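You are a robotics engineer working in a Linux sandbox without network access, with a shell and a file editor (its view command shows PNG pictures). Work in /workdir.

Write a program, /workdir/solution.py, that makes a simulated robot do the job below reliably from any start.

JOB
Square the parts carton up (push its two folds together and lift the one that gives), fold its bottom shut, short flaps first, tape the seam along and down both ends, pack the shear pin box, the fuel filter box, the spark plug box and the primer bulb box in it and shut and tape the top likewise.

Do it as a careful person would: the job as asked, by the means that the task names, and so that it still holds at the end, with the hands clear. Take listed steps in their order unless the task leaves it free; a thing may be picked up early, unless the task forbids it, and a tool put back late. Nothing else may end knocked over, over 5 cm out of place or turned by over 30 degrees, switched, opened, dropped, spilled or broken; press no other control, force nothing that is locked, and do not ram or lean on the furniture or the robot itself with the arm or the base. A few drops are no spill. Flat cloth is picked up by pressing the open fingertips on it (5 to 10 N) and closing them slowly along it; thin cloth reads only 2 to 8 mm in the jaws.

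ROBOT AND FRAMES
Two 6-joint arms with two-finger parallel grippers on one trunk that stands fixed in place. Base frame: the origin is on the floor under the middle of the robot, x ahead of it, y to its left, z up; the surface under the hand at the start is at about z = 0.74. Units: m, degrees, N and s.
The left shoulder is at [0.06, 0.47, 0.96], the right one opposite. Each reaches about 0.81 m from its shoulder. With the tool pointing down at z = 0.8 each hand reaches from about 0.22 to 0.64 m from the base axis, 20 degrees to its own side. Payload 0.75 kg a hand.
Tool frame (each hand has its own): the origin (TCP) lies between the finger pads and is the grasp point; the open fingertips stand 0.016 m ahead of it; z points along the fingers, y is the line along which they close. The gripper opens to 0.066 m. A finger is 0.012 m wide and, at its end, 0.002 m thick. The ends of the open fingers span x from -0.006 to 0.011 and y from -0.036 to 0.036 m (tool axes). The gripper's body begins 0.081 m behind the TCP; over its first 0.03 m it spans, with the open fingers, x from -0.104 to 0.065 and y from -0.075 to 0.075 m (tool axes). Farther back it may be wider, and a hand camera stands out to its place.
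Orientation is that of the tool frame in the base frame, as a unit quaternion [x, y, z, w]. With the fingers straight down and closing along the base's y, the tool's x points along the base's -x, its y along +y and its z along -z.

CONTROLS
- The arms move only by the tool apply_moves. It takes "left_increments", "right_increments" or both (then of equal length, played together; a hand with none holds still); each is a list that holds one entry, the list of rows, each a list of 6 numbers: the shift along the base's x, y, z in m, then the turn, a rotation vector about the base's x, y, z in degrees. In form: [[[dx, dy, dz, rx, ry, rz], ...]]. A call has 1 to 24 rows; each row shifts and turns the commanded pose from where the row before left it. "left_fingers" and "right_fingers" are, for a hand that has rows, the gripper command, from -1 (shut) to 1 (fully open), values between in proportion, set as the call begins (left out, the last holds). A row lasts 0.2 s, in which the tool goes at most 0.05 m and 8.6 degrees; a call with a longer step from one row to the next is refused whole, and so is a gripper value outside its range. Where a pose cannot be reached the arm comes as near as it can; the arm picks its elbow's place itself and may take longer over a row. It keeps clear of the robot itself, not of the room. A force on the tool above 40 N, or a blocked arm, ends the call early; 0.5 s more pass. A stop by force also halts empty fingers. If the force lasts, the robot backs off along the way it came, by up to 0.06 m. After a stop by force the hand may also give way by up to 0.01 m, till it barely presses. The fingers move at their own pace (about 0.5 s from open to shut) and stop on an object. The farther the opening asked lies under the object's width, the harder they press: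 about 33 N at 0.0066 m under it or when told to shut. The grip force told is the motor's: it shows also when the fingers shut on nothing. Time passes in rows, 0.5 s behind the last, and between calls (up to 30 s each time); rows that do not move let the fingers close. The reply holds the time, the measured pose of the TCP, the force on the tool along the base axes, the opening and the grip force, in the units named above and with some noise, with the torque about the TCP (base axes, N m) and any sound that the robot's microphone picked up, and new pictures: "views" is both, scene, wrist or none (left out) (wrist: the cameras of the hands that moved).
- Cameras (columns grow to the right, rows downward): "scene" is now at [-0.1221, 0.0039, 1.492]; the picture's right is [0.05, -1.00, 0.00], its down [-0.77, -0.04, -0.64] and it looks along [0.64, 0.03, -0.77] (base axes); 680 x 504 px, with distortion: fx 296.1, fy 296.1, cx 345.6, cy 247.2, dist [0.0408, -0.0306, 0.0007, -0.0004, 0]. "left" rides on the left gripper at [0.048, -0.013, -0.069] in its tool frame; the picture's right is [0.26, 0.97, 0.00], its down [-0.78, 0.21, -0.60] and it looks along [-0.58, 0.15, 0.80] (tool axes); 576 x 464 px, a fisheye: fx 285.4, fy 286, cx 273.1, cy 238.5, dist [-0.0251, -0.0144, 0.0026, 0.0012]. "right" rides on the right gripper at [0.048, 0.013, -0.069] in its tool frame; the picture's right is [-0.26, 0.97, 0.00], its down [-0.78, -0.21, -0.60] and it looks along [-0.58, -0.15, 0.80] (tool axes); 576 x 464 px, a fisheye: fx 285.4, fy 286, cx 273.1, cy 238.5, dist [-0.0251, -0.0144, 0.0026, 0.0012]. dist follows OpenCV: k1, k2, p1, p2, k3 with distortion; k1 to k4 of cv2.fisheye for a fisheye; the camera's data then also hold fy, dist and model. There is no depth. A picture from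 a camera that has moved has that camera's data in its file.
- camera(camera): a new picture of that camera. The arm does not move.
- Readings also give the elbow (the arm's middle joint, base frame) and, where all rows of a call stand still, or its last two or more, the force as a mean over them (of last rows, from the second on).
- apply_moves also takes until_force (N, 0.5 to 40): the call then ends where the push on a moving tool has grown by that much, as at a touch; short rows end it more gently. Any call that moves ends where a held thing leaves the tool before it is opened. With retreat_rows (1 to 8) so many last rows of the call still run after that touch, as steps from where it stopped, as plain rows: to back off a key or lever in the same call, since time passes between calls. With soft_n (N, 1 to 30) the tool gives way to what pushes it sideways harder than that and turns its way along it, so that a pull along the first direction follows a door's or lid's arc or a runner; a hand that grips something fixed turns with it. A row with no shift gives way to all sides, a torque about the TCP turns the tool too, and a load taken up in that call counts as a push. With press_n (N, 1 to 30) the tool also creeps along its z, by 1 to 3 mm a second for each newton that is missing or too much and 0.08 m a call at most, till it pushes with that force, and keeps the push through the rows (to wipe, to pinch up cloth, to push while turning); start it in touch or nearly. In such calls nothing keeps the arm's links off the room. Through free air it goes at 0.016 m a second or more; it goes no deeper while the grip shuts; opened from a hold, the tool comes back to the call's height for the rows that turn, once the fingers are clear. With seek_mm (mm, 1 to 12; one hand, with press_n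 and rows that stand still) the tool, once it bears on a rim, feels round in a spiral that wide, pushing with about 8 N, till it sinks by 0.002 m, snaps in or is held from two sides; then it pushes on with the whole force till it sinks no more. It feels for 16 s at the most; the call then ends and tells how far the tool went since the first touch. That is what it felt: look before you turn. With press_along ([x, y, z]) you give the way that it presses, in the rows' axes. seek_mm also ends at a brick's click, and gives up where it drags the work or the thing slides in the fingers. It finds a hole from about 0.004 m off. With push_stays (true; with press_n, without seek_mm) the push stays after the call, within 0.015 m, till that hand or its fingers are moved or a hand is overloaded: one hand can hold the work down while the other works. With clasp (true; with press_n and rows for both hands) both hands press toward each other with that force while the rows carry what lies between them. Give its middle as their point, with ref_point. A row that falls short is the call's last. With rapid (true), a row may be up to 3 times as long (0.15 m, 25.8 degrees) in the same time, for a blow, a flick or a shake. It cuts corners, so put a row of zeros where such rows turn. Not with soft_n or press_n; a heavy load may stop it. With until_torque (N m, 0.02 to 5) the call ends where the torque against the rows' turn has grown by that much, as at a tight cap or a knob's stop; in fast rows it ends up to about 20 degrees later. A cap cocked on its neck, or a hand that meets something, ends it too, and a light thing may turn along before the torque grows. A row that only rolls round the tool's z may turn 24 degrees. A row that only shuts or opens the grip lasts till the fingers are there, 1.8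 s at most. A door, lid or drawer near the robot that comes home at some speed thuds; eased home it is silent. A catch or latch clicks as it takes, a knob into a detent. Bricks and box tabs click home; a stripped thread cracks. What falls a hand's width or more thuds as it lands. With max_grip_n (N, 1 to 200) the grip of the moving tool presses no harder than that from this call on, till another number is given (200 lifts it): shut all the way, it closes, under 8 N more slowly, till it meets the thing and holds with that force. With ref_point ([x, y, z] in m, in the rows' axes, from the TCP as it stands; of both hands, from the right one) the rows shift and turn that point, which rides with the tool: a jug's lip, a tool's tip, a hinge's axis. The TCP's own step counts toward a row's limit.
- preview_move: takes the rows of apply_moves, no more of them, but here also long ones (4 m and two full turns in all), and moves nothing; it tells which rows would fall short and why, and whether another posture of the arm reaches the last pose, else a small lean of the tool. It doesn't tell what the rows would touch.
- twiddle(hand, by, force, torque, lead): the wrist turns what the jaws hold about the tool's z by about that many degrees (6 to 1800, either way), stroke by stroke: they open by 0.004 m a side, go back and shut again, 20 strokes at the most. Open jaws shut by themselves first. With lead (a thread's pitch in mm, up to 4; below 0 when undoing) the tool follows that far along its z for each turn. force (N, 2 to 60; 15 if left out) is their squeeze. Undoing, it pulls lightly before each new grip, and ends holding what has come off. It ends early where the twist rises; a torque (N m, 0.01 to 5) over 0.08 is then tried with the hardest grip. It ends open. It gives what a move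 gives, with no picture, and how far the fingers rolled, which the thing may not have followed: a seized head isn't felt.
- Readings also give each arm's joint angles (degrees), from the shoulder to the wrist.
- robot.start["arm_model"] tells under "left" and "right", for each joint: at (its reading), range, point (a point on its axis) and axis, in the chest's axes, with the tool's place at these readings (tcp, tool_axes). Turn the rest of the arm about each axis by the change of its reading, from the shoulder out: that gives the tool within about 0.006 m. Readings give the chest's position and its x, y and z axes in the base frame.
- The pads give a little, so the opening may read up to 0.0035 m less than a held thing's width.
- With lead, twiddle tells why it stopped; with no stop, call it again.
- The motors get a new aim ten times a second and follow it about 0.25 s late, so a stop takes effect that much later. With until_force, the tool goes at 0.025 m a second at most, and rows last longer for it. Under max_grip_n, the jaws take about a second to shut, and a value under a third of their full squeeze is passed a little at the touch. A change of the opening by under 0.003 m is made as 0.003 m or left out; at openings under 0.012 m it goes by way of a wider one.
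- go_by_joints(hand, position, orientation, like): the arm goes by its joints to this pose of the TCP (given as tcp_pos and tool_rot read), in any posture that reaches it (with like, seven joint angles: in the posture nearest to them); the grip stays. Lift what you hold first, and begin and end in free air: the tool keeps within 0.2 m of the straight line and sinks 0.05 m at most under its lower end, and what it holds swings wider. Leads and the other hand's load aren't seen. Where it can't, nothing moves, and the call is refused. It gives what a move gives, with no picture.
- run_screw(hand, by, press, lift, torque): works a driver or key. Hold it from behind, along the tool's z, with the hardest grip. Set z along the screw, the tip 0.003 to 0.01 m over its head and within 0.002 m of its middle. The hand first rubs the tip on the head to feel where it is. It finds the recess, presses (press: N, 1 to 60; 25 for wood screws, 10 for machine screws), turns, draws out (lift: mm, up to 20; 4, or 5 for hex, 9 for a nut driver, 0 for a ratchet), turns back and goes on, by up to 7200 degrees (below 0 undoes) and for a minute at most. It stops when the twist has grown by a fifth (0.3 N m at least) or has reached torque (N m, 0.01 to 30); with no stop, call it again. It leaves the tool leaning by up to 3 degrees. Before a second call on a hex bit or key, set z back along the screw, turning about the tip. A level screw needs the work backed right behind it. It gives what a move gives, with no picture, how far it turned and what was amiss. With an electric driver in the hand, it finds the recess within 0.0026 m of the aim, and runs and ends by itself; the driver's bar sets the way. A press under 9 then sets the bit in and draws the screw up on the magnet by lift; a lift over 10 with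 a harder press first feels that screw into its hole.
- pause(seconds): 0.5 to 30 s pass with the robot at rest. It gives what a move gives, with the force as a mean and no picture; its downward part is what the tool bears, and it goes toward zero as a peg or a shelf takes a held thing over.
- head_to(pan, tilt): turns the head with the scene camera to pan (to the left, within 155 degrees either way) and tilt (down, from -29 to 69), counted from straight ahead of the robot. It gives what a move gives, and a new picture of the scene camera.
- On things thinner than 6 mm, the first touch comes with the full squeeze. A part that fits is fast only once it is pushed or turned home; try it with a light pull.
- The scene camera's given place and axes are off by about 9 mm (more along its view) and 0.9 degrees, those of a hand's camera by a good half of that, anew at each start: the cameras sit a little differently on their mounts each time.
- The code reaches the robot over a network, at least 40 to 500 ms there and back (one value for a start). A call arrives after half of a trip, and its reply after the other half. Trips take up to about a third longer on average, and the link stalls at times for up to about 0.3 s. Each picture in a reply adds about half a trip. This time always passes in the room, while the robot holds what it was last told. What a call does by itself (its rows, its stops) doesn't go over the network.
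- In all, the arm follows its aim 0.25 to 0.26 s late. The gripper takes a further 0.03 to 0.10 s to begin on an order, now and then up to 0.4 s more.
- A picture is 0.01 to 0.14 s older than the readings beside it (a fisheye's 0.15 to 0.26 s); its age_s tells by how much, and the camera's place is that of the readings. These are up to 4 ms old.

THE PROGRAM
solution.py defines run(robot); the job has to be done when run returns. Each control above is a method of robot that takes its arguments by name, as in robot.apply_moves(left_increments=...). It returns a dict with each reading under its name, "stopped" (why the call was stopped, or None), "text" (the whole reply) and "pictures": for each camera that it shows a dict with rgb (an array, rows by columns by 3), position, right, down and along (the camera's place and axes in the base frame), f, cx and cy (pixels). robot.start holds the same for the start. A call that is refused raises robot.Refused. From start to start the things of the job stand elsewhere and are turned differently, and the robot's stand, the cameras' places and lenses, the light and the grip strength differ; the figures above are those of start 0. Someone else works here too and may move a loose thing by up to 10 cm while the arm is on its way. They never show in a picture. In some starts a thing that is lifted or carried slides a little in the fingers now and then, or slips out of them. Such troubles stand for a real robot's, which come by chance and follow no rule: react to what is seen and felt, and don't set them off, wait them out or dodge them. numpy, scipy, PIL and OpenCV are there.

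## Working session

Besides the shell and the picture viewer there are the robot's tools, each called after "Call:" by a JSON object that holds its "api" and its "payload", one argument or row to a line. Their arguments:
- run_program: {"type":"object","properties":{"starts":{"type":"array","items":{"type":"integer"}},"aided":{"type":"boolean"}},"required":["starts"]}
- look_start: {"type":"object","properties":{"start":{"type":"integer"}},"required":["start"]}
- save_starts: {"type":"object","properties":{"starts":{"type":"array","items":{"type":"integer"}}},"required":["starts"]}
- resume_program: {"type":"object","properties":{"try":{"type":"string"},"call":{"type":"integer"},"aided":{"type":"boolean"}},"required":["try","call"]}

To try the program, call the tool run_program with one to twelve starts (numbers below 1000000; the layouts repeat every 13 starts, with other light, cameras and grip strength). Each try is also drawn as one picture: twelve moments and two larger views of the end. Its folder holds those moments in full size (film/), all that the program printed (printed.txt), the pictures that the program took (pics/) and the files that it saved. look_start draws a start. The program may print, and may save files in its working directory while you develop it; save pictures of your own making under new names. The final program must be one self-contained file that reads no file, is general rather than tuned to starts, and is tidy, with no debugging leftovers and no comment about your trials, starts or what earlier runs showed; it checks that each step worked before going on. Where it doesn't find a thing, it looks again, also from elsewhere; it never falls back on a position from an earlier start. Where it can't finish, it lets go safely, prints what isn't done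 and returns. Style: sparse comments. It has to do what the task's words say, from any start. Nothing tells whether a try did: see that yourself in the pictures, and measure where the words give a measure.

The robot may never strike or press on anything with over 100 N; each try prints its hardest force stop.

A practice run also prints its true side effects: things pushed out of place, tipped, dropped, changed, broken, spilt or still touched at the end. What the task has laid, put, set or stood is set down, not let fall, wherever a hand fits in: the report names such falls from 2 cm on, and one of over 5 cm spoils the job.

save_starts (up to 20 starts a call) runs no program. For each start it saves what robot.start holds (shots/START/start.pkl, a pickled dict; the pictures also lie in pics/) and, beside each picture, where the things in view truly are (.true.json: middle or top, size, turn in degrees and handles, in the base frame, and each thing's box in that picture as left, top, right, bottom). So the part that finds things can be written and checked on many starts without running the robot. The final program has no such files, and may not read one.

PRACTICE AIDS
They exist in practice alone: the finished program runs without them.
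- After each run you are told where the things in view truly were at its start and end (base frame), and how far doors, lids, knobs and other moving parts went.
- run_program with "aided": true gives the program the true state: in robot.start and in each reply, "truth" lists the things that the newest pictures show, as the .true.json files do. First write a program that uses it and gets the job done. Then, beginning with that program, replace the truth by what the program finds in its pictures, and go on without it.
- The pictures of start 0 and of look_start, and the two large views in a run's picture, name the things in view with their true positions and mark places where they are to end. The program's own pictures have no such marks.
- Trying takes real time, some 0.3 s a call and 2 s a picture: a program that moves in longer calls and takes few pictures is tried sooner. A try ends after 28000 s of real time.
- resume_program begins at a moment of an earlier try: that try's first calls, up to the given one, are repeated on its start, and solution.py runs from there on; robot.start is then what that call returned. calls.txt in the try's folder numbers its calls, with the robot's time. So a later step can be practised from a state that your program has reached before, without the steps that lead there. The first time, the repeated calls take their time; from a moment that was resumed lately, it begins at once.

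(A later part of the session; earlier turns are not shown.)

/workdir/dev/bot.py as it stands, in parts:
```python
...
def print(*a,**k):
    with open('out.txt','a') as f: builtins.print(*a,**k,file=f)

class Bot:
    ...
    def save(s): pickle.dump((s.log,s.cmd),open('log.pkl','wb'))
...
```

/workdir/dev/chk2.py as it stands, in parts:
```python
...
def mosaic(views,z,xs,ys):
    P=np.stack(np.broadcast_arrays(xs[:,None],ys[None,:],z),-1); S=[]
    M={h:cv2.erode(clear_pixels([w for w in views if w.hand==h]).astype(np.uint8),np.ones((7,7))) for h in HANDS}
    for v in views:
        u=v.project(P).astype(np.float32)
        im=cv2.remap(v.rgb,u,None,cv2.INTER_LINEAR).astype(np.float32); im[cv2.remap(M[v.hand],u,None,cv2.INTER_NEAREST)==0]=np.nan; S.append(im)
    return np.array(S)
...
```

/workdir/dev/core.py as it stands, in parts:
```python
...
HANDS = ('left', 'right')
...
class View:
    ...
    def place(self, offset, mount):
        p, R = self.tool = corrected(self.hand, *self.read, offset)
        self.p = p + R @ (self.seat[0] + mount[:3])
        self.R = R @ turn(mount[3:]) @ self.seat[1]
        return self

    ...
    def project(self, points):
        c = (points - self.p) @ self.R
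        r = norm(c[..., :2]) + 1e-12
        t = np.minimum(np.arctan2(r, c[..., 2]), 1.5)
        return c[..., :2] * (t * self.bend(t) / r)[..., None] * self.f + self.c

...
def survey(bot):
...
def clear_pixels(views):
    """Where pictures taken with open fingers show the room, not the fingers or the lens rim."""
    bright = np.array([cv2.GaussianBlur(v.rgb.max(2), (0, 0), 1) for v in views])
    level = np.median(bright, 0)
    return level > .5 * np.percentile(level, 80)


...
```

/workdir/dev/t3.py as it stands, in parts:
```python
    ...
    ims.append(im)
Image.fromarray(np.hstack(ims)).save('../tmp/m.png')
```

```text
truly, at the start (base frame, m): parts carton middle [0.424, -0.035, 0.742], turned -84.0 degrees; shear pin box middle [0.304, -0.326, 0.752], turned 38.0 degrees; parts carton inside top [0.382, -0.04, 0.813], turned -84.0 degrees; fuel filter box middle [0.335, 0.139, 0.758], turned -149.0 degrees; spark plug box middle [0.44, 0.191, 0.753], turned 56.0 degrees; primer bulb box middle [0.513, -0.316, 0.756], turned -176.0 degrees; parts carton back wall middle [0.438, -0.174, 0.751], turned to 178.0 degrees (shut 90.0, open 0.0); parts carton back top flap middle [0.522, -0.165, 0.751], turned to 0.0 degrees (shut 90.0, open 0.0); parts carton back bottom flap middle [0.355, -0.183, 0.751], turned to 0.0 degrees (shut 90.0, open 0.0); parts carton left bottom flap middle [0.341, -0.014, 0.748], turned to 0.0 degrees (shut 90.0, open 0.0); parts carton left wall middle [0.42, -0.005, 0.748], turned to 2.0 degrees (shut 90.0, open 0.0); red tape gun middle [0.537, -0.469, 0.769], turned 11.0 degrees; parts carton front bottom flap middle [0.34, -0.044, 0.742], turned to 0.0 degrees (shut 90.0, open 0.0); parts carton left top flap middle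 [0.5, 0.003, 0.748], turned to 0.0 degrees (shut 90.0, open 0.0); parts carton front top flap middle [0.507, -0.026, 0.742], turned to 0.0 degrees (shut 90.0, open 0.0); leaflet middle [0.753, 0.004, 0.873], turned -106.0 degrees
truly, at the end (base frame, m): shear pin box middle [0.304, -0.326, 0.752], turned 38.0 degrees; parts carton inside top [0.382, -0.04, 0.813], turned -84.0 degrees; fuel filter box middle [0.335, 0.139, 0.758], turned -149.0 degrees; spark plug box middle [0.44, 0.191, 0.753], turned 56.0 degrees; primer bulb box middle [0.513, -0.316, 0.756], turned -176.0 degrees; parts carton back bottom flap middle [0.355, -0.183, 0.751], turned to 0.0 degrees (shut 90.0, open 0.0); parts carton back wall middle [0.438, -0.174, 0.751], turned to 178.0 degrees (shut 90.0, open 0.0); red tape gun middle [0.537, -0.469, 0.769], turned 11.0 degrees; parts carton back top flap middle [0.522, -0.165, 0.751], turned to 0.0 degrees (shut 90.0, open 0.0); parts carton front bottom flap middle [0.34, -0.044, 0.742], turned to 0.0 degrees (shut 90.0, open 0.0); parts carton left wall middle [0.42, -0.005, 0.748], turned to 2.0 degrees (shut 90.0, open 0.0); parts carton left bottom flap middle [0.341, -0.014, 0.748], turned to 0.0 degrees (shut 90.0, open 0.0)
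truly, parts that move: parts carton back wall turns from 90 (shut) to 0 (open) degrees: 178 at the start, 178 to 178 on the way, 178 at the end; parts carton back top flap turns from 90 (shut) to 0 (open) degrees: 0 at the start, 0 to 0 on the way, 0 at the end; parts carton back bottom flap turns from 90 (shut) to 0 (open) degrees: 0 at the start, 0 to 0 on the way, 0 at the end; parts carton left bottom flap turns from 90 (shut) to 0 (open) degrees: 0 at the start, 0 to 0 on the way, 0 at the end; parts carton left wall turns from 90 (shut) to 0 (open) degrees: 2 at the start, 2 to 2 on the way, 2 at the end; parts carton front bottom flap turns from 90 (shut) to 0 (open) degrees: 0 at the start, 0 to 0 on the way, 0 at the end; parts carton left top flap turns from 90 (shut) to 0 (open) degrees: 0 at the start, 0 to 0 on the way, 0 at the end; parts carton front top flap turns from 90 (shut) to 0 (open) degrees: 0 at the start, 0 to 0 on the way, 0 at the end

start 5: the program ran to its end; ended at 68 s after 46 calls; force stops 0; side effects: none; picture: runs/052_start5/film.png
truly, at the start (base frame, m): parts carton middle [0.328, -0.05, 0.742], turned -83.0 degrees; shear pin box middle [0.329, -0.326, 0.752], turned 30.0 degrees; parts carton inside top [0.286, -0.055, 0.813], turned -83.0 degrees; fuel filter box middle [0.552, 0.014, 0.758], turned 143.0 degrees; spark plug box middle [0.337, 0.166, 0.753], turned -57.0 degrees; primer bulb box middle [0.56, -0.271, 0.756], turned 113.0 degrees; parts carton right top flap middle [0.428, -0.209, 0.744], turned to -0.0 degrees (shut 90.0, open 0.0); parts carton left wall middle [0.324, -0.02, 0.748], turned to 2.0 degrees (shut 90.0, open 0.0); parts carton right wall middle [0.348, -0.219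, 0.744], turned to 2.0 degrees (shut 90.0, open 0.0); parts carton left top flap middle [0.404, -0.011, 0.748], turned to 0.0 degrees (shut 90.0, open 0.0); red tape gun middle [0.456, -0.523, 0.769], turned 17.0 degrees; parts carton back top flap middle [0.428, -0.179, 0.751], turned to 0.0 degrees (shut 90.0, open 0.0); parts carton back wall middle [0.345, -0.189, 0.751], turned to 178.0 degrees (shut 90.0, open 0.0); parts carton front top flap middle [0.411, -0.04, 0.742], turned to 0.0 degrees (shut 90.0, open 0.0); parts carton left bottom flap middle [0.245, -0.03, 0.748], turned to 0.0 degrees (shut 90.0, open 0.0); parts carton right bottom flap middle [0.269, -0.229, 0.744], turned to -0.0 degrees (shut 90.0, open 0.0)
truly, at the end (base frame, m): shear pin box middle [0.329, -0.326, 0.752], turned 30.0 degrees; parts carton inside top [0.286, -0.055, 0.813], turned -83.0 degrees; fuel filter box middle [0.552, 0.014, 0.758], turned 143.0 degrees; spark plug box middle [0.337, 0.166, 0.753], turned -57.0 degrees; primer bulb box middle [0.56, -0.271, 0.756], turned 113.0 degrees; parts carton back wall middle [0.345, -0.189, 0.751], turned to 178.0 degrees (shut 90.0, open 0.0); parts carton back top flap middle [0.428, -0.179, 0.751], turned to 0.0 degrees (shut 90.0, open 0.0); red tape gun middle [0.456, -0.523, 0.769], turned 17.0 degrees; parts carton back bottom flap middle [0.262, -0.199, 0.751], turned to 0.0 degrees (shut 90.0, open 0.0); parts carton front top flap middle [0.411, -0.04, 0.742], turned to 0.0 degrees (shut 90.0, open 0.0); parts carton front bottom flap middle [0.245, -0.06, 0.742], turned to 0.0 degrees (shut 90.0, open 0.0); parts carton left wall middle [0.324, -0.02, 0.748], turned to 2.0 degrees (shut 90.0, open 0.0); parts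 carton left top flap middle [0.404, -0.011, 0.748], turned to 0.0 degrees (shut 90.0, open 0.0)
truly, parts that move: parts carton right top flap turns from 90 (shut) to 0 (open) degrees: -0 at the start, -0 to -0 on the way, -0 at the end; parts carton left wall turns from 90 (shut) to 0 (open) degrees: 2 at the start, 2 to 2 on the way, 2 at the end; parts carton right wall turns from 90 (shut) to 0 (open) degrees: 2 at the start, 2 to 2 on the way, 2 at the end; parts carton left top flap turns from 90 (shut) to 0 (open) degrees: 0 at the start, 0 to 0 on the way, 0 at the end; parts carton back top flap turns from 90 (shut) to 0 (open) degrees: 0 at the start, 0 to 0 on the way, 0 at the end; parts carton back wall turns from 90 (shut) to 0 (open) degrees: 178 at the start, 178 to 178 on the way, 178 at the end; parts carton front top flap turns from 90 (shut) to 0 (open) degrees: 0 at the start, 0 to 0 on the way, 0 at the end; parts carton left bottom flap turns from 90 (shut) to 0 (open) degrees: 0 at the start, 0 to 0 on the way, 0 at the end

start 6: the program ran to its end; ended at 65 s after 46 calls; force stops 0; side effects: none; picture: runs/052_start6/film.png
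truly, at the start (base frame, m): parts carton middle [0.427, 0.18, 0.742], turned -54.0 degrees; shear pin box middle [0.59, -0.153, 0.752], turned 38.0 degrees; parts carton inside top [0.393, 0.155, 0.813], turned -54.0 degrees; fuel filter box middle [0.319, 0.352, 0.758], turned 62.0 degrees; spark plug box middle [0.252, 0.276, 0.753], turned -26.0 degrees; primer bulb box middle [0.637, -0.066, 0.756], turned 137.0 degrees; leaflet middle [0.611, 0.35, 0.873], turned -58.0 degrees; parts carton left top flap middle [0.474, 0.251, 0.748], turned to 0.0 degrees (shut 90.0, open 0.0); parts carton left wall middle [0.409, 0.204, 0.748], turned to 2.0 degrees (shut 90.0, open 0.0); parts carton front top flap middle [0.495, 0.229, 0.742], turned to 0.0 degrees (shut 90.0, open 0.0); parts carton left bottom flap middle [0.344, 0.158, 0.748], turned to 0.0 degrees (shut 90.0, open 0.0); parts carton front bottom flap middle [0.359, 0.131, 0.742], turned to 0.0 degrees (shut 90.0, open 0.0); parts carton back top flap middle [0.577, 0.115, 0.751], turned to 0.0 degrees (shut 90.0, open 0.0); parts carton back wall middle [0.508, 0.066, 0.751], turned to 178.0 degrees (shut 90.0, open 0.0)
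truly, at the end (base frame, m): shear pin box middle [0.59, -0.153, 0.752], turned 38.0 degrees; parts carton inside top [0.393, 0.155, 0.813], turned -54.0 degrees; fuel filter box middle [0.319, 0.352, 0.758], turned 62.0 degrees; spark plug box middle [0.252, 0.276, 0.753], turned -26.0 degrees; primer bulb box middle [0.637, -0.066, 0.756], turned 137.0 degrees; leaflet middle [0.611, 0.35, 0.873], turned -58.0 degrees; parts carton left top flap middle [0.474, 0.251, 0.748], turned to 0.0 degrees (shut 90.0, open 0.0); parts carton left wall middle [0.409, 0.204, 0.748], turned to 2.0 degrees (shut 90.0, open 0.0); parts carton front top flap middle [0.495, 0.229, 0.742], turned to 0.0 degrees (shut 90.0, open 0.0); parts carton left bottom flap middle [0.344, 0.158, 0.748], turned to 0.0 degrees (shut 90.0, open 0.0); parts carton front bottom flap middle [0.359, 0.131, 0.742], turned to 0.0 degrees (shut 90.0, open 0.0); parts carton back top flap middle [0.577, 0.115, 0.751], turned to 0.0 degrees (shut 90.0, open 0.0); parts carton back wall middle [0.508, 0.066, 0.751], turned to 178.0 degrees (shut 90.0, open 0.0); parts carton back bottom flap middle [0.44, 0.017, 0.751], turned to 0.0 degrees (shut 90.0, open 0.0)
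truly, parts that move: parts carton left top flap turns from 90 (shut) to 0 (open) degrees: 0 at the start, 0 to 0 on the way, 0 at the end; parts carton left wall turns from 90 (shut) to 0 (open) degrees: 2 at the start, 2 to 2 on the way, 2 at the end; parts carton front top flap turns from 90 (shut) to 0 (open) degrees: 0 at the start, 0 to 0 on the way, 0 at the end; parts carton left bottom flap turns from 90 (shut) to 0 (open) degrees: 0 at the start, 0 to 0 on the way, 0 at the end; parts carton front bottom flap turns from 90 (shut) to 0 (open) degrees: 0 at the start, 0 to 0 on the way, 0 at the end; parts carton back top flap turns from 90 (shut) to 0 (open) degrees: 0 at the start, 0 to 0 on the way, 0 at the end; parts carton back wall turns from 90 (shut) to 0 (open) degrees: 178 at the start, 178 to 178 on the way, 178 at the end; parts carton back bottom flap turns from 90 (shut) to 0 (open) degrees: 0 at the start, 0 to 0 on the way, 0 at the end

start 7: the program ran to its end; ended at 68 s after 46 calls; force stops 0; side effects: none; picture: runs/052_start7/film.png
truly, at the start (base frame, m): shear pin box middle [0.32, -0.238, 0.752], turned -73.0 degrees; parts carton inside top [0.382, 0.046, 0.813], turned -94.0 degrees; fuel filter box middle [0.513, 0.203, 0.758], turned -161.0 degrees; spark plug box middle [0.297, 0.22, 0.753], turned 156.0 degrees; primer bulb box middle [0.553, -0.209, 0.756], turned -28.0 degrees; parts carton left bottom flap middle [0.346, 0.079, 0.748], turned to 0.0 degrees (shut 90.0, open 0.0); parts carton left wall middle [0.425, 0.074, 0.748], turned to 2.0 degrees (shut 90.0, open 0.0); parts carton front bottom flap middle [0.34, 0.049, 0.742], turned to 0.0 degrees (shut 90.0, open 0.0); parts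 carton left top flap middle [0.505, 0.069, 0.748], turned to 0.0 degrees (shut 90.0, open 0.0); parts carton front top flap middle [0.507, 0.039, 0.742], turned to 0.0 degrees (shut 90.0, open 0.0); parts carton back bottom flap middle [0.331, -0.091, 0.751], turned to 0.0 degrees (shut 90.0, open 0.0); parts carton back wall middle [0.415, -0.096, 0.751], turned to 178.0 degrees (shut 90.0, open 0.0); parts carton back top flap middle [0.498, -0.101, 0.751], turned to 0.0 degrees (shut 90.0, open 0.0); leaflet middle [0.766, 0.135, 0.873], turned -105.0 degrees
truly, at the end (base frame, m): shear pin box middle [0.32, -0.238, 0.752], turned -73.0 degrees; parts carton inside top [0.382, 0.046, 0.813], turned -94.0 degrees; fuel filter box middle [0.513, 0.203, 0.758], turned -161.0 degrees; spark plug box middle [0.297, 0.22, 0.753], turned 156.0 degrees; primer bulb box middle [0.553, -0.209, 0.756], turned -28.0 degrees; red tape gun middle [0.486, -0.427, 0.769], turned 23.0 degrees; parts carton back wall middle [0.415, -0.096, 0.751], turned to 178.0 degrees (shut 90.0, open 0.0); parts carton back bottom flap middle [0.331, -0.091, 0.751], turned to 0.0 degrees (shut 90.0, open 0.0); parts carton back top flap middle [0.498, -0.101, 0.751], turned to 0.0 degrees (shut 90.0, open 0.0); parts carton left bottom flap middle [0.346, 0.079, 0.748], turned to 0.0 degrees (shut 90.0, open 0.0); parts carton left wall middle [0.425, 0.074, 0.748], turned to 2.0 degrees (shut 90.0, open 0.0); parts carton left top flap middle [0.505, 0.069, 0.748], turned to 0.0 degrees (shut 90.0, open 0.0); parts carton front bottom flap middle [0.34, 0.049, 0.742], turned to 0.0 degrees (shut 90.0, open 0.0); parts carton front top flap middle [0.507, 0.039, 0.742], turned to 0.0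 degrees (shut 90.0, open 0.0)
truly, parts that move: parts carton left bottom flap turns from 90 (shut) to 0 (open) degrees: 0 at the start, 0 to 0 on the way, 0 at the end; parts carton left wall turns from 90 (shut) to 0 (open) degrees: 2 at the start, 2 to 2 on the way, 2 at the end; parts carton front bottom flap turns from 90 (shut) to 0 (open) degrees: 0 at the start, 0 to 0 on the way, 0 at the end; parts carton left top flap turns from 90 (shut) to 0 (open) degrees: 0 at the start, 0 to 0 on the way, 0 at the end; parts carton front top flap turns from 90 (shut) to 0 (open) degrees: 0 at the start, 0 to 0 on the way, 0 at the end; parts carton back bottom flap turns from 90 (shut) to 0 (open) degrees: 0 at the start, 0 to 0 on the way, 0 at the end; parts carton back wall turns from 90 (shut) to 0 (open) degrees: 178 at the start, 178 to 178 on the way, 178 at the end; parts carton back top flap turns from 90 (shut) to 0 (open) degrees: 0 at the start, 0 to 0 on the way, 0 at the end

start 8: the program ran to its end; ended at 64 s after 46 calls; force stops 0; side effects: none; picture: runs/052_start8/film.png
truly, at the start (base frame, m): shear pin box middle [0.278, -0.225, 0.752], turned 59.0 degrees; parts carton inside top [0.377, 0.071, 0.813], turned -98.0 degrees; fuel filter box middle [0.526, 0.239, 0.758], turned 111.0 degrees; spark plug box middle [0.383, 0.275, 0.753], turned 143.0 degrees; primer bulb box middle [0.419, -0.246, 0.756], turned 133.0 degrees; parts carton left bottom flap middle [0.343, 0.107, 0.748], turned to 0.0 degrees (shut 90.0, open 0.0); parts carton left wall middle [0.423, 0.095, 0.748], turned to 2.0 degrees (shut 90.0, open 0.0); parts carton front bottom flap middle [0.335, 0.077, 0.742], turned to 0.0 degrees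 (shut 90.0, open 0.0); parts carton left top flap middle [0.502, 0.083, 0.748], turned to 0.0 degrees (shut 90.0, open 0.0); parts carton front top flap middle [0.501, 0.053, 0.742], turned to 0.0 degrees (shut 90.0, open 0.0); parts carton back bottom flap middle [0.315, -0.061, 0.751], turned to 0.0 degrees (shut 90.0, open 0.0); parts carton back wall middle [0.398, -0.073, 0.751], turned to 178.0 degrees (shut 90.0, open 0.0); parts carton back top flap middle [0.481, -0.086, 0.751], turned to 0.0 degrees (shut 90.0, open 0.0)
truly, at the end (base frame, m): shear pin box middle [0.278, -0.225, 0.752], turned 59.0 degrees; parts carton inside top [0.377, 0.071, 0.813], turned -98.0 degrees; fuel filter box middle [0.526, 0.239, 0.758], turned 111.0 degrees; spark plug box middle [0.383, 0.275, 0.753], turned 143.0 degrees; primer bulb box middle [0.419, -0.246, 0.756], turned 133.0 degrees; red tape gun middle [0.539, -0.412, 0.769], turned 1.0 degrees; parts carton left bottom flap middle [0.343, 0.107, 0.748], turned to 0.0 degrees (shut 90.0, open 0.0); parts carton left wall middle [0.423, 0.095, 0.748], turned to 2.0 degrees (shut 90.0, open 0.0); parts carton back wall middle [0.398, -0.073, 0.751], turned to 178.0 degrees (shut 90.0, open 0.0); parts carton back top flap middle [0.481, -0.086, 0.751], turned to 0.0 degrees (shut 90.0, open 0.0); parts carton right bottom flap middle [0.314, -0.091, 0.744], turned to -0.0 degrees (shut 90.0, open 0.0); parts carton front bottom flap middle [0.335, 0.077, 0.742], turned to 0.0 degrees (shut 90.0, open 0.0); parts carton left top flap middle [0.502, 0.083, 0.748], turned to 0.0 degrees (shut 90.0, open 0.0); parts carton back bottom flap middle [0.315, -0.061, 0.751], turned to 0.0 degrees (shut 90.0, open 0.0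); parts carton front top flap middle [0.501, 0.053, 0.742], turned to 0.0 degrees (shut 90.0, open 0.0)
truly, parts that move: parts carton left bottom flap turns from 90 (shut) to 0 (open) degrees: 0 at the start, 0 to 0 on the way, 0 at the end; parts carton left wall turns from 90 (shut) to 0 (open) degrees: 2 at the start, 2 to 2 on the way, 2 at the end; parts carton front bottom flap turns from 90 (shut) to 0 (open) degrees: 0 at the start, 0 to 0 on the way, 0 at the end; parts carton left top flap turns from 90 (shut) to 0 (open) degrees: 0 at the start, 0 to 0 on the way, 0 at the end; parts carton front top flap turns from 90 (shut) to 0 (open) degrees: 0 at the start, 0 to 0 on the way, 0 at the end; parts carton back bottom flap turns from 90 (shut) to 0 (open) degrees: 0 at the start, 0 to 0 on the way, 0 at the end; parts carton back wall turns from 90 (shut) to 0 (open) degrees: 178 at the start, 178 to 178 on the way, 178 at the end; parts carton back top flap turns from 90 (shut) to 0 (open) degrees: 0 at the start, 0 to 0 on the way, 0 at the end

start 9: the program ran to its end; ended at 72 s after 46 calls; force stops 0; side effects: none; picture: runs/052_start9/film.png
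truly, at the start (base frame, m): shear pin box middle [0.427, -0.303, 0.752], turned 16.0 degrees; parts carton inside top [0.311, 0.027, 0.813], turned -90.0 degrees; fuel filter box middle [0.4, 0.253, 0.758], turned 55.0 degrees; spark plug box middle [0.258, 0.228, 0.753], turned -7.0 degrees; primer bulb box middle [0.287, -0.301, 0.756], turned 102.0 degrees; parts carton back wall middle [0.352, -0.113, 0.751], turned to 178.0 degrees (shut 90.0, open 0.0); parts carton back bottom flap middle [0.268, -0.112, 0.751], turned to 0.0 degrees (shut 90.0, open 0.0); parts carton back top flap middle [0.436, -0.113, 0.751], turned to 0.0 degrees (shut 90.0, open 0.0); parts carton left bottom flap middle [0.273, 0.058, 0.748], turned to 0.0 degrees (shut 90.0, open 0.0); parts carton front bottom flap middle [0.269, 0.028, 0.742], turned to 0.0 degrees (shut 90.0, open 0.0); parts carton left wall middle [0.353, 0.057, 0.748], turned to 2.0 degrees (shut 90.0, open 0.0); parts carton front top flap middle [0.436, 0.027, 0.742], turned to 0.0 degrees (shut 90.0, open 0.0); parts carton left top flap middle [0.433, 0.057, 0.748], turned to 0.0 degrees (shut 90.0, open 0.0); leaflet middle [0.644, 0.036, 0.873], turned -103.0 degrees; red tape gun middle [0.494, -0.417, 0.769], turned 2.0 degrees
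truly, at the end (base frame, m): shear pin box middle [0.427, -0.303, 0.752], turned 16.0 degrees; parts carton inside top [0.311, 0.027, 0.813], turned -90.0 degrees; fuel filter box middle [0.4, 0.253, 0.758], turned 55.0 degrees; spark plug box middle [0.258, 0.228, 0.753], turned -7.0 degrees; primer bulb box middle [0.287, -0.301, 0.756], turned 102.0 degrees; red tape gun middle [0.494, -0.417, 0.769], turned 2.0 degrees; parts carton back top flap middle [0.436, -0.113, 0.751], turned to 0.0 degrees (shut 90.0, open 0.0); parts carton back wall middle [0.352, -0.113, 0.751], turned to 178.0 degrees (shut 90.0, open 0.0); parts carton right bottom flap middle [0.272, -0.142, 0.744], turned to -0.0 degrees (shut 90.0, open 0.0); parts carton back bottom flap middle [0.268, -0.112, 0.751], turned to 0.0 degrees (shut 90.0, open 0.0); parts carton left top flap middle [0.433, 0.057, 0.748], turned to 0.0 degrees (shut 90.0, open 0.0); parts carton left wall middle [0.353, 0.057, 0.748], turned to 2.0 degrees (shut 90.0, open 0.0); parts carton left bottom flap middle [0.273, 0.058, 0.748], turned to 0.0 degrees (shut 90.0, open 0.0); parts carton front top flap middle [0.436, 0.027, 0.742], turned to 0.0 degrees (shut 90.0, open 0.0); leaflet middle [0.644, 0.036, 0.873], turned -103.0 degrees
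truly, parts that move: parts carton back wall turns from 90 (shut) to 0 (open) degrees: 178 at the start, 178 to 178 on the way, 178 at the end; parts carton back bottom flap turns from 90 (shut) to 0 (open) degrees: 0 at the start, 0 to 0 on the way, 0 at the end; parts carton back top flap turns from 90 (shut) to 0 (open) degrees: 0 at the start, 0 to 0 on the way, 0 at the end; parts carton left bottom flap turns from 90 (shut) to 0 (open) degrees: 0 at the start, 0 to 0 on the way, 0 at the end; parts carton front bottom flap turns from 90 (shut) to 0 (open) degrees: 0 at the start, 0 to 0 on the way, 0 at the end; parts carton left wall turns from 90 (shut) to 0 (open) degrees: 2 at the start, 2 to 2 on the way, 2 at the end; parts carton front top flap turns from 90 (shut) to 0 (open) degrees: 0 at the start, 0 to 0 on the way, 0 at the end; parts carton left top flap turns from 90 (shut) to 0 (open) degrees: 0 at the start, 0 to 0 on the way, 0 at the end

start 10: the program ran to its end; ended at 80 s after 46 calls; force stops 0; side effects: none; picture: runs/052_start10/film.png
truly, at the start (base frame, m): parts carton middle [0.417, 0.004, 0.742], turned -75.0 degrees; shear pin box middle [0.28, -0.276, 0.752], turned 86.0 degrees; parts carton inside top [0.376, -0.007, 0.813], turned -75.0 degrees; fuel filter box middle [0.325, 0.296, 0.758], turned -4.0 degrees; spark plug box middle [0.41, 0.152, 0.753], turned -177.0 degrees; primer bulb box middle [0.489, -0.284, 0.756], turned 35.0 degrees; parts carton back bottom flap middle [0.372, -0.153, 0.751], turned to 0.0 degrees (shut 90.0, open 0.0); parts carton left bottom flap middle [0.332, 0.012, 0.748], turned to 0.0 degrees (shut 90.0, open 0.0); parts carton left wall middle [0.409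, 0.033, 0.748], turned to 2.0 degrees (shut 90.0, open 0.0); parts carton back wall middle [0.453, -0.132, 0.751], turned to 178.0 degrees (shut 90.0, open 0.0); parts carton front bottom flap middle [0.336, -0.018, 0.742], turned to 0.0 degrees (shut 90.0, open 0.0); parts carton left top flap middle [0.486, 0.053, 0.748], turned to 0.0 degrees (shut 90.0, open 0.0); parts carton front top flap middle [0.498, 0.025, 0.742], turned to 0.0 degrees (shut 90.0, open 0.0); parts carton back top flap middle [0.534, -0.11, 0.751], turned to 0.0 degrees (shut 90.0, open 0.0); red tape gun middle [0.395, -0.469, 0.769], turned 27.0 degrees
truly, at the end (base frame, m): shear pin box middle [0.28, -0.276, 0.752], turned 86.0 degrees; parts carton inside top [0.376, -0.007, 0.813], turned -75.0 degrees; fuel filter box middle [0.325, 0.296, 0.758], turned -4.0 degrees; spark plug box middle [0.41, 0.152, 0.753], turned -177.0 degrees; primer bulb box middle [0.489, -0.284, 0.756], turned 35.0 degrees; red tape gun middle [0.395, -0.469, 0.769], turned 27.0 degrees; parts carton back bottom flap middle [0.372, -0.153, 0.751], turned to 0.0 degrees (shut 90.0, open 0.0); parts carton back wall middle [0.453, -0.132, 0.751], turned to 178.0 degrees (shut 90.0, open 0.0); parts carton back top flap middle [0.534, -0.11, 0.751], turned to 0.0 degrees (shut 90.0, open 0.0); parts carton left top flap middle [0.486, 0.053, 0.748], turned to 0.0 degrees (shut 90.0, open 0.0); parts carton left wall middle [0.409, 0.033, 0.748], turned to 2.0 degrees (shut 90.0, open 0.0); parts carton left bottom flap middle [0.332, 0.012, 0.748], turned to 0.0 degrees (shut 90.0, open 0.0); parts carton front bottom flap middle [0.336, -0.018, 0.742], turned to 0.0 degrees (shut 90.0, open 0.0); parts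 carton front top flap middle [0.498, 0.025, 0.742], turned to 0.0 degrees (shut 90.0, open 0.0)
truly, parts that move: parts carton back bottom flap turns from 90 (shut) to 0 (open) degrees: 0 at the start, 0 to 0 on the way, 0 at the end; parts carton left bottom flap turns from 90 (shut) to 0 (open) degrees: 0 at the start, 0 to 0 on the way, 0 at the end; parts carton left wall turns from 90 (shut) to 0 (open) degrees: 2 at the start, 2 to 2 on the way, 2 at the end; parts carton back wall turns from 90 (shut) to 0 (open) degrees: 178 at the start, 178 to 178 on the way, 178 at the end; parts carton front bottom flap turns from 90 (shut) to 0 (open) degrees: 0 at the start, 0 to 0 on the way, 0 at the end; parts carton left top flap turns from 90 (shut) to 0 (open) degrees: 0 at the start, 0 to 0 on the way, 0 at the end; parts carton front top flap turns from 90 (shut) to 0 (open) degrees: 0 at the start, 0 to 0 on the way, 0 at the end; parts carton back top flap turns from 90 (shut) to 0 (open) degrees: 0 at the start, 0 to 0 on the way, 0 at the end

start 11: the program ran to its end; ended at 65 s after 46 calls; force stops 0; side effects: none; picture: runs/052_start11/film.png
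truly, at the start (base frame, m): shear pin box middle [0.3, -0.234, 0.752], turned -122.0 degrees; parts carton inside top [0.461, -0.032, 0.813], turned -87.0 degrees; fuel filter box middle [0.391, 0.224, 0.758], turned -115.0 degrees; spark plug box middle [0.545, 0.184, 0.753], turned 29.0 degrees; primer bulb box middle [0.316, -0.124, 0.756], turned 54.0 degrees; parts carton back bottom flap middle [0.427, -0.174, 0.751], turned to 0.0 degrees (shut 90.0, open 0.0); parts carton back wall middle [0.51, -0.169, 0.751], turned to 178.0 degrees (shut 90.0, open 0.0); parts carton front bottom flap middle [0.419, -0.034, 0.742], turned to 0.0 degrees (shut 90.0, open 0.0); parts carton left bottom flap middle [0.421, -0.004, 0.748], turned to 0.0 degrees (shut 90.0, open 0.0); red tape gun middle [0.425, -0.384, 0.769], turned 7.0 degrees; parts carton back top flap middle [0.594, -0.165, 0.751], turned to 0.0 degrees (shut 90.0, open 0.0); parts carton left wall middle [0.501, 0.0, 0.748], turned to 2.0 degrees (shut 90.0, open 0.0); parts carton front top flap middle [0.587, -0.025, 0.742], turned to 0.0 degrees (shut 90.0, open 0.0); parts carton left top flap middle [0.581, 0.005, 0.748], turned to 0.0 degrees (shut 90.0, open 0.0)
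truly, at the end (base frame, m): parts carton middle [0.503, -0.03, 0.742], turned -87.0 degrees; shear pin box middle [0.3, -0.234, 0.752], turned -122.0 degrees; parts carton inside top [0.461, -0.032, 0.813], turned -87.0 degrees; fuel filter box middle [0.391, 0.224, 0.758], turned -115.0 degrees; spark plug box middle [0.545, 0.184, 0.753], turned 29.0 degrees; primer bulb box middle [0.316, -0.124, 0.756], turned 54.0 degrees; red tape gun middle [0.425, -0.384, 0.769], turned 7.0 degrees; parts carton back bottom flap middle [0.427, -0.174, 0.751], turned to 0.0 degrees (shut 90.0, open 0.0); parts carton back wall middle [0.51, -0.169, 0.751], turned to 178.0 degrees (shut 90.0, open 0.0); parts carton back top flap middle [0.594, -0.165, 0.751], turned to 0.0 degrees (shut 90.0, open 0.0); parts carton front bottom flap middle [0.419, -0.034, 0.742], turned to 0.0 degrees (shut 90.0, open 0.0); parts carton left bottom flap middle [0.421, -0.004, 0.748], turned to 0.0 degrees (shut 90.0, open 0.0)
truly, parts that move: parts carton back bottom flap turns from 90 (shut) to 0 (open) degrees: 0 at the start, 0 to 0 on the way, 0 at the end; parts carton back wall turns from 90 (shut) to 0 (open) degrees: 178 at the start, 178 to 178 on the way, 178 at the end; parts carton front bottom flap turns from 90 (shut) to 0 (open) degrees: 0 at the start, 0 to 0 on the way, 0 at the end; parts carton left bottom flap turns from 90 (shut) to 0 (open) degrees: 0 at the start, 0 to 0 on the way, 0 at the end; parts carton back top flap turns from 90 (shut) to 0 (open) degrees: 0 at the start, 0 to 0 on the way, 0 at the end; parts carton left wall turns from 90 (shut) to 0 (open) degrees: 2 at the start, 2 to 2 on the way, 2 at the end; parts carton front top flap turns from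 90 (shut) to 0 (open) degrees: 0 at the start, 0 to 0 on the way, 0 at the end; parts carton left top flap turns from 90 (shut) to 0 (open) degrees: 0 at the start, 0 to 0 on the way, 0 at the end

start 12: the program ran to its end; ended at 76 s after 46 calls; force stops 0; side effects: none; picture: runs/052_start12/film.png
truly, at the start (base frame, m): shear pin box middle [0.366, -0.258, 0.752], turned -96.0 degrees; parts carton inside top [0.408, 0.02, 0.813], turned -90.0 degrees; fuel filter box middle [0.47, 0.241, 0.758], turned 123.0 degrees; spark plug box middle [0.36, 0.215, 0.753], turned -86.0 degrees; primer bulb box middle [0.498, -0.282, 0.756], turned -108.0 degrees; parts carton back bottom flap middle [0.366, -0.12, 0.751], turned to 0.0 degrees (shut 90.0, open 0.0); parts carton left bottom flap middle [0.37, 0.05, 0.748], turned to 0.0 degrees (shut 90.0, open 0.0); parts carton back wall middle [0.45, -0.12, 0.751], turned to 178.0 degrees (shut 90.0, open 0.0); parts carton front bottom flap middle [0.366, 0.02, 0.742], turned to 0.0 degrees (shut 90.0, open 0.0); parts carton left wall middle [0.45, 0.05, 0.748], turned to 2.0 degrees (shut 90.0, open 0.0); parts carton back top flap middle [0.534, -0.12, 0.751], turned to 0.0 degrees (shut 90.0, open 0.0); parts carton left top flap middle [0.53, 0.05, 0.748], turned to 0.0 degrees (shut 90.0, open 0.0); parts carton front top flap middle [0.534, 0.02, 0.742], turned to 0.0 degrees (shut 90.0, open 0.0); red tape gun middle [0.494, -0.441, 0.769], turned 10.0 degrees
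truly, at the end (base frame, m): shear pin box middle [0.366, -0.258, 0.752], turned -96.0 degrees; parts carton inside top [0.408, 0.02, 0.813], turned -90.0 degrees; fuel filter box middle [0.47, 0.241, 0.758], turned 123.0 degrees; spark plug box middle [0.36, 0.215, 0.753], turned -86.0 degrees; primer bulb box middle [0.498, -0.282, 0.756], turned -108.0 degrees; red tape gun middle [0.494, -0.441, 0.769], turned 10.0 degrees; parts carton back bottom flap middle [0.366, -0.12, 0.751], turned to 0.0 degrees (shut 90.0, open 0.0); parts carton back wall middle [0.45, -0.12, 0.751], turned to 178.0 degrees (shut 90.0, open 0.0); parts carton back top flap middle [0.534, -0.12, 0.751], turned to 0.0 degrees (shut 90.0, open 0.0); parts carton left bottom flap middle [0.37, 0.05, 0.748], turned to 0.0 degrees (shut 90.0, open 0.0); parts carton left wall middle [0.45, 0.05, 0.748], turned to 2.0 degrees (shut 90.0, open 0.0); parts carton left top flap middle [0.53, 0.05, 0.748], turned to 0.0 degrees (shut 90.0, open 0.0); parts carton front bottom flap middle [0.366, 0.02, 0.742], turned to 0.0 degrees (shut 90.0, open 0.0)
truly, parts that move: parts carton back bottom flap turns from 90 (shut) to 0 (open) degrees: 0 at the start, 0 to 0 on the way, 0 at the end; parts carton left bottom flap turns from 90 (shut) to 0 (open) degrees: 0 at the start, 0 to 0 on the way, 0 at the end; parts carton back wall turns from 90 (shut) to 0 (open) degrees: 178 at the start, 178 to 178 on the way, 178 at the end; parts carton front bottom flap turns from 90 (shut) to 0 (open) degrees: 0 at the start, 0 to 0 on the way, 0 at the end; parts carton left wall turns from 90 (shut) to 0 (open) degrees: 2 at the start, 2 to 2 on the way, 2 at the end; parts carton back top flap turns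 from 90 (shut) to 0 (open) degrees: 0 at the start, 0 to 0 on the way, 0 at the end; parts carton left top flap turns from 90 (shut) to 0 (open) degrees: 0 at the start, 0 to 0 on the way, 0 at the end; parts carton front top flap turns from 90 (shut) to 0 (open) degrees: 0 at the start, 0 to 0 on the way, 0 at the end
```

```bash
cd /workdir
for s in $(seq 1 12); do head -1 runs/052_start$s/out.txt; done; cat > dev/data.py <<'E'
from dbg import *
def load(S):
    v,T,cal,pts=pickle.load(open('/workdir/tmp/cal0.pkl' if S==0 else f'/workdir/runs/052_start{S}/survey.pkl','rb'))
    for x in v: x.place(*cal[HANDS.index(x.hand)])
    return v,T,cal,pts
E
cat > dev/t4.py <<'E'
from data import *
from chk2 import mosaic
from PIL import Image
import warnings; warnings.simplefilter('ignore')
xs=np.arange(1.15,-.05,-.005); ys=np.arange(.95,-.95,-.005); ims=[]
for S in range(13):
    v,T,cal,pts=load(S)
    z=pts[(pts[:,2]>.72)&(pts[:,2]<.77),2]; h,e=np.histogram(z,np.arange(.72,.77,.001)); zt=e[np.convolve(h,[1,2,1],'same').argmax()]+.0005
    print(S,len(pts),zt.round(4),h.max(),np.percentile(z,[10,25,50,75]))
    im=np.nan_to_num(np.nanmedian(mosaic(v,zt,xs,ys),0)).astype(np.uint8).copy()
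    for p in pts:
        if .79<p[2]<1.3: cv2.circle(im,(int((.95-p[1])/.005),int((1.15-p[0])/.005)),1,(255,int(np.clip((p[2]-.79)*1200,0,255)),255),-1)
    cv2.putText(im,str(S),(4,16),0,.6,(255,255,0),2); ims.append(im)
ims+=[ims[0]*0]*3
Image.fromarray(np.vstack([np.hstack(ims[i:i+4]) for i in range(0,16,4)])).save('../tmp/m.png')
E
cd dev; python3 t4.py
```

```text
cal s 5.687838315963745 655 [[-0.2, 0.2, 0.1, -0.7, -0.2, -0.1], [-0.1, 0.3, 0.0, 1.5, -1.2, -0.8]]
cal s 5.695603847503662 760 [[1.4, 0.3, -0.4, -3.8, 0.4, -3.9], [0.5, 0.4, -0.3, -3.2, 0.9, 6.6]]
cal s 4.55936861038208 894 [[-0.1, -0.4, 0.6, 0.9, -1.5, -1.0], [-1.3, -0.1, 0.1, 4.2, -0.7, 2.3]]
cal s 4.842099905014038 655 [[-0.1, -0.1, 0.0, 3.8, -3.3, 2.4], [-1.3, 0.2, 0.1, 0.1, 2.9, 2.6]]
cal s 5.111602783203125 550 [[0.6, -0.0, -0.2, -3.1, 1.7, -1.0], [0.3, -0.1, -0.1, -0.6, 0.8, 2.1]]
cal s 5.497235536575317 986 [[0.8, 0.3, -0.3, -2.8, -1.2, -3.2], [0.2, 0.4, -0.5, -0.9, -0.5, -1.2]]
cal s 3.882432460784912 645 [[-1.1, 0.1, 0.1, 4.4, -0.6, 0.4], [-0.3, 0.1, 0.2, 0.1, 1.3, -0.6]]
cal s 5.4050586223602295 538 [[-0.0, -0.1, -0.3, 1.8, -2.6, -0.2], [-1.5, -0.2, 0.1, 2.7, -0.3, 3.0]]
cal s 4.912342548370361 545 [[-0.9, -0.3, 0.2, 1.5, 1.9, 0.6], [-0.6, 0.0, 0.3, 2.3, 0.5, -5.1]]
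cal s 5.279192686080933 586 [[0.3, -0.3, 0.4, -0.4, 0.8, 0.7], [0.3, 0.2, -0.3, -1.4, 2.1, 3.2]]
cal s 7.465310096740723 640 [[-0.5, 0.0, 0.2, 0.8, -0.7, 2.7], [0.3, 0.3, -0.4, 0.1, -0.5, 0.5]]
cal s 4.850758075714111 612 [[-0.5, -0.1, -0.5, 1.3, -0.0, 4.0], [1.3, 0.1, -0.5, -4.1, -0.7, -1.4]]
0 506 0.7575 7 [0.7376 0.7454 0.7546 0.7604]
1 655 0.7645 10 [0.7391 0.7509 0.7574 0.7646]
2 760 0.7635 20 [0.7416 0.7471 0.7588 0.7635]
3 894 0.7675 10 [0.7387 0.7435 0.7516 0.7659]
4 655 0.7665 12 [0.7415 0.7469 0.7525 0.765 ]
5 550 0.7665 12 [0.7385 0.7474 0.7557 0.766 ]
6 986 0.7645 15 [0.7385 0.7474 0.7528 0.7638]
7 645 0.7645 21 [0.7411 0.7492 0.7554 0.7642]
8 538 0.7675 13 [0.7405 0.7505 0.7565 0.7673]
9 545 0.7665 10 [0.7373 0.7477 0.7527 0.7638]
10 586 0.7665 14 [0.7397 0.7482 0.7536 0.7638]
11 640 0.7655 19 [0.7388 0.7486 0.7586 0.7651]
12 612 0.7685 11 [0.737  0.7462 0.7554 0.7671]
```

View /workdir/tmp/m.png

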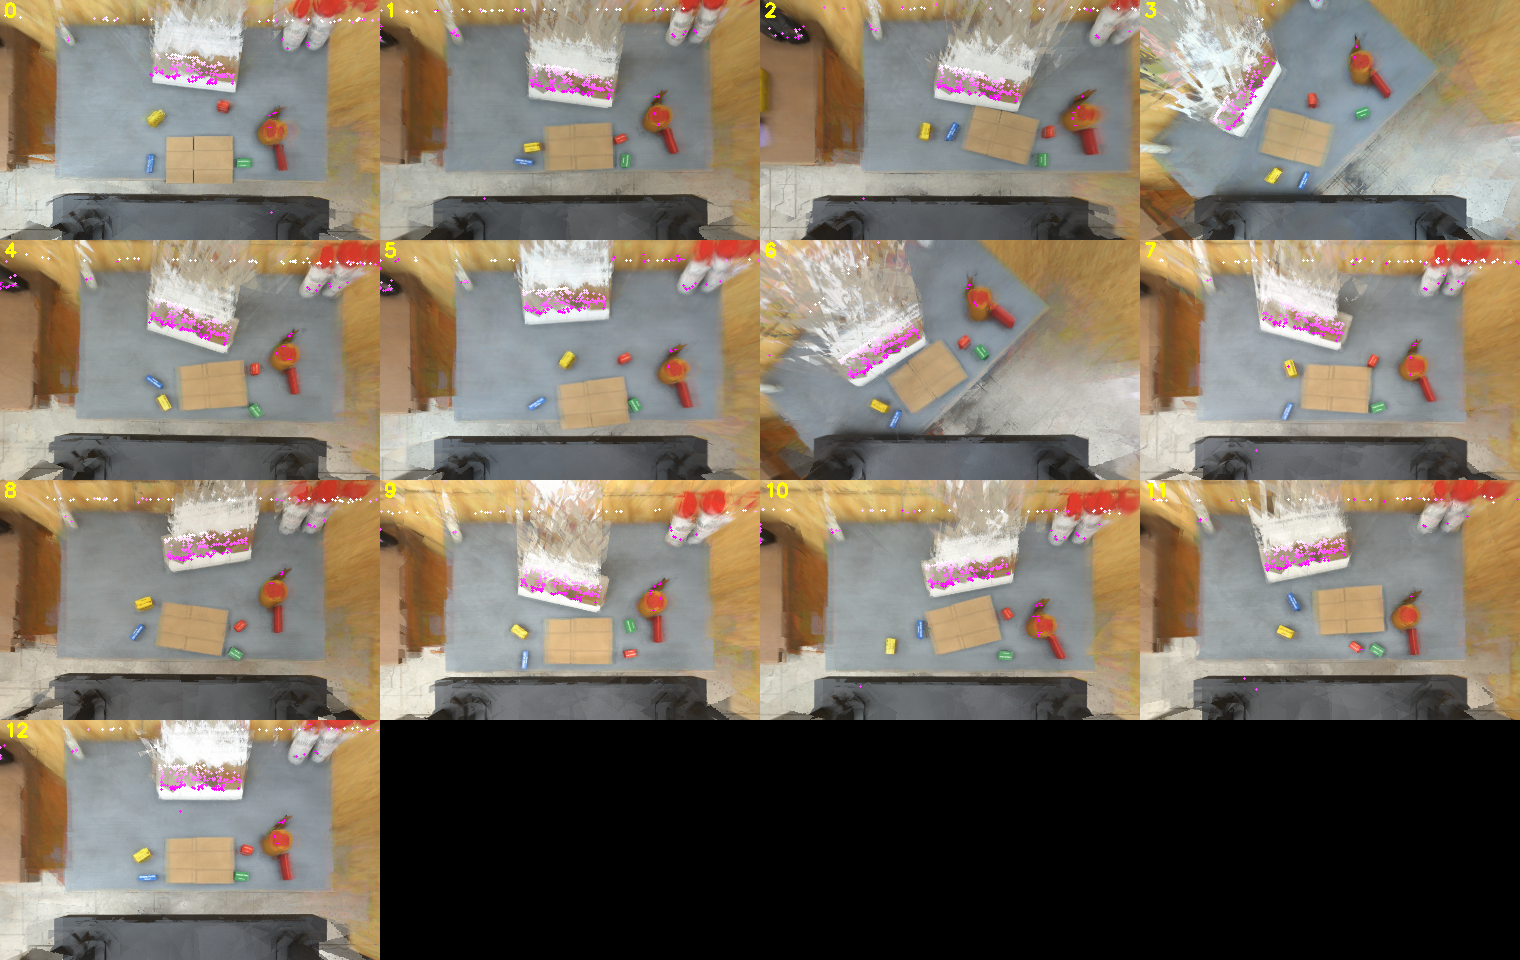

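```bash
cd /workdir/dev; cat > t5.py <<'E'
from data import *
from PIL import Image
def chroma(rgb):
    l=np.log(rgb.astype(np.float32)+8); return np.stack([l[...,0]-l[...,1],l[...,2]-l[...,1]],-1),l.mean(-1)
canvas=np.zeros((700,700,3),np.uint8)
for S in range(13):
    v,T,cal,pts=load(S); line=f'{S:2d}'
    for h in HANDS:
        vs=[x for x in v if x.hand==h]; clear=cv2.erode(clear_pixels(vs).astype(np.uint8),np.ones((9,9)))
        def sample(P):
            out=[]
            for x in vs:
                u=x.project(P).round().astype(int); ok=(u>0).all(1)&(u[:,0]<575)&(u[:,1]<463); u=u[ok]; u=u[clear[u[:,1],u[:,0]]>0]; out.append(x.rgb[u[:,1],u[:,0]])
            return out
        c=np.array(T['back wall']['centre']); g=np.random.default_rng(0).uniform(-1,1,(300,3))*(1,1,0)
        tab=sample(vec(.55,0,.74)+g*(.25,.5,0)); tc=np.median(chroma(np.vstack(tab))[0],0)
        per=np.array([np.median(t,0) for t in tab if len(t)>50])
        card=np.vstack(sample(c+g*.08)); cc=chroma(card)[0]-tc
        dark=np.median(vs[0].rgb[330:400,60:120].reshape(-1,3),0) if h=='left' else np.median(vs[0].rgb[330:400,450:500].reshape(-1,3),0)
        line+=f' | tab {np.median(per,0).astype(int)} G{per[:,1].min():.0f}-{per[:,1].max():.0f} card {np.median(cc,0).round(2)} dark {dark.astype(int)}'
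        for x in vs:
            im=cv2.GaussianBlur(x.rgb,(0,0),.8)[clear>0][::7]; ch=chroma(im)[0]-tc; u=(ch*160+(300,400)).astype(int).clip(0,699); canvas[u[:,1],u[:,0]]=im
    print(line)
for k in np.arange(-1.5,2.6,.5):
    cv2.line(canvas,(int(300+160*k),0),(int(300+160*k),699),(60,60,60)); cv2.line(canvas,(0,int(400-160*k)),(699,int(400-160*k)),(60,60,60))
v,*_=load(5); a=np.vstack([cv2.resize(np.hstack([v[i].rgb,v[i+1].rgb]),(870,350)) for i in (8,10)])
Image.fromarray(np.hstack([canvas,a])).save('../tmp/m.png')
E
python3 t5.py
```

```text
 0 | tab [151 165 169] G144-180 card [ 0.21 -0.3 ] dark [45 40 32] | tab [148 154 153] G138-175 card [ 0.21 -0.3 ] dark [46 43 43]
 1 | tab [127 132 134] G125-144 card [ 0.21 -0.32] dark [45 39 33] | tab [138 143 132] G135-155 card [ 0.21 -0.31] dark [43 39 36]
 2 | tab [144 152 155] G129-159 card [ 0.21 -0.32] dark [46 39 33] | tab [132 137 135] G132-150 card [ 0.21 -0.31] dark [42 36 27]
 3 | tab [158 161 150] G138-172 card [ 0.17 -0.27] dark [57 51 42] | tab [139 158 155] G138-177 card [ 0.19 -0.27] dark [40 40 41]
 4 | tab [145 150 148] G128-167 card [ 0.21 -0.32] dark [41 37 29] | tab [151 156 141] G133-162 card [ 0.21 -0.31] dark [40 33 26]
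 5 | tab [141 154 161] G147-182 card [ 0.22 -0.31] dark [43 38 32] | tab [151 157 156] G143-175 card [ 0.21 -0.31] dark [49 49 49]
 6 | tab [179 159 149] G147-186 card [ 0.14 -0.23] dark [155 146 132] | tab [139 145 133] G130-151 card [ 0.15 -0.23] dark [48 49 49]
 7 | tab [158 161 157] G143-179 card [ 0.21 -0.3 ] dark [43 36 29] | tab [160 161 150] G148-182 card [ 0.2 -0.3] dark [44 36 28]
 8 | tab [133 134 131] G127-148 card [ 0.22 -0.32] dark [38 31 24] | tab [145 147 141] G136-166 card [ 0.21 -0.31] dark [40 34 27]
 9 | tab [166 171 163] G142-193 card [ 0.19 -0.29] dark [53 44 38] | tab [167 167 154] G134-197 card [ 0.18 -0.28] dark [50 43 38]
10 | tab [157 162 157] G146-175 card [ 0.2 -0.3] dark [46 39 31] | tab [156 151 144] G145-164 card [ 0.2 -0.3] dark [48 44 41]
11 | tab [134 138 134] G119-155 card [ 0.22 -0.33] dark [100  98  84] | tab [160 162 155] G149-196 card [ 0.21 -0.32] dark [43 36 28]
12 | tab [153 162 163] G151-173 card [ 0.22 -0.31] dark [44 37 31] | tab [159 168 167] G155-180 card [ 0.21 -0.31] dark [45 42 38]
```

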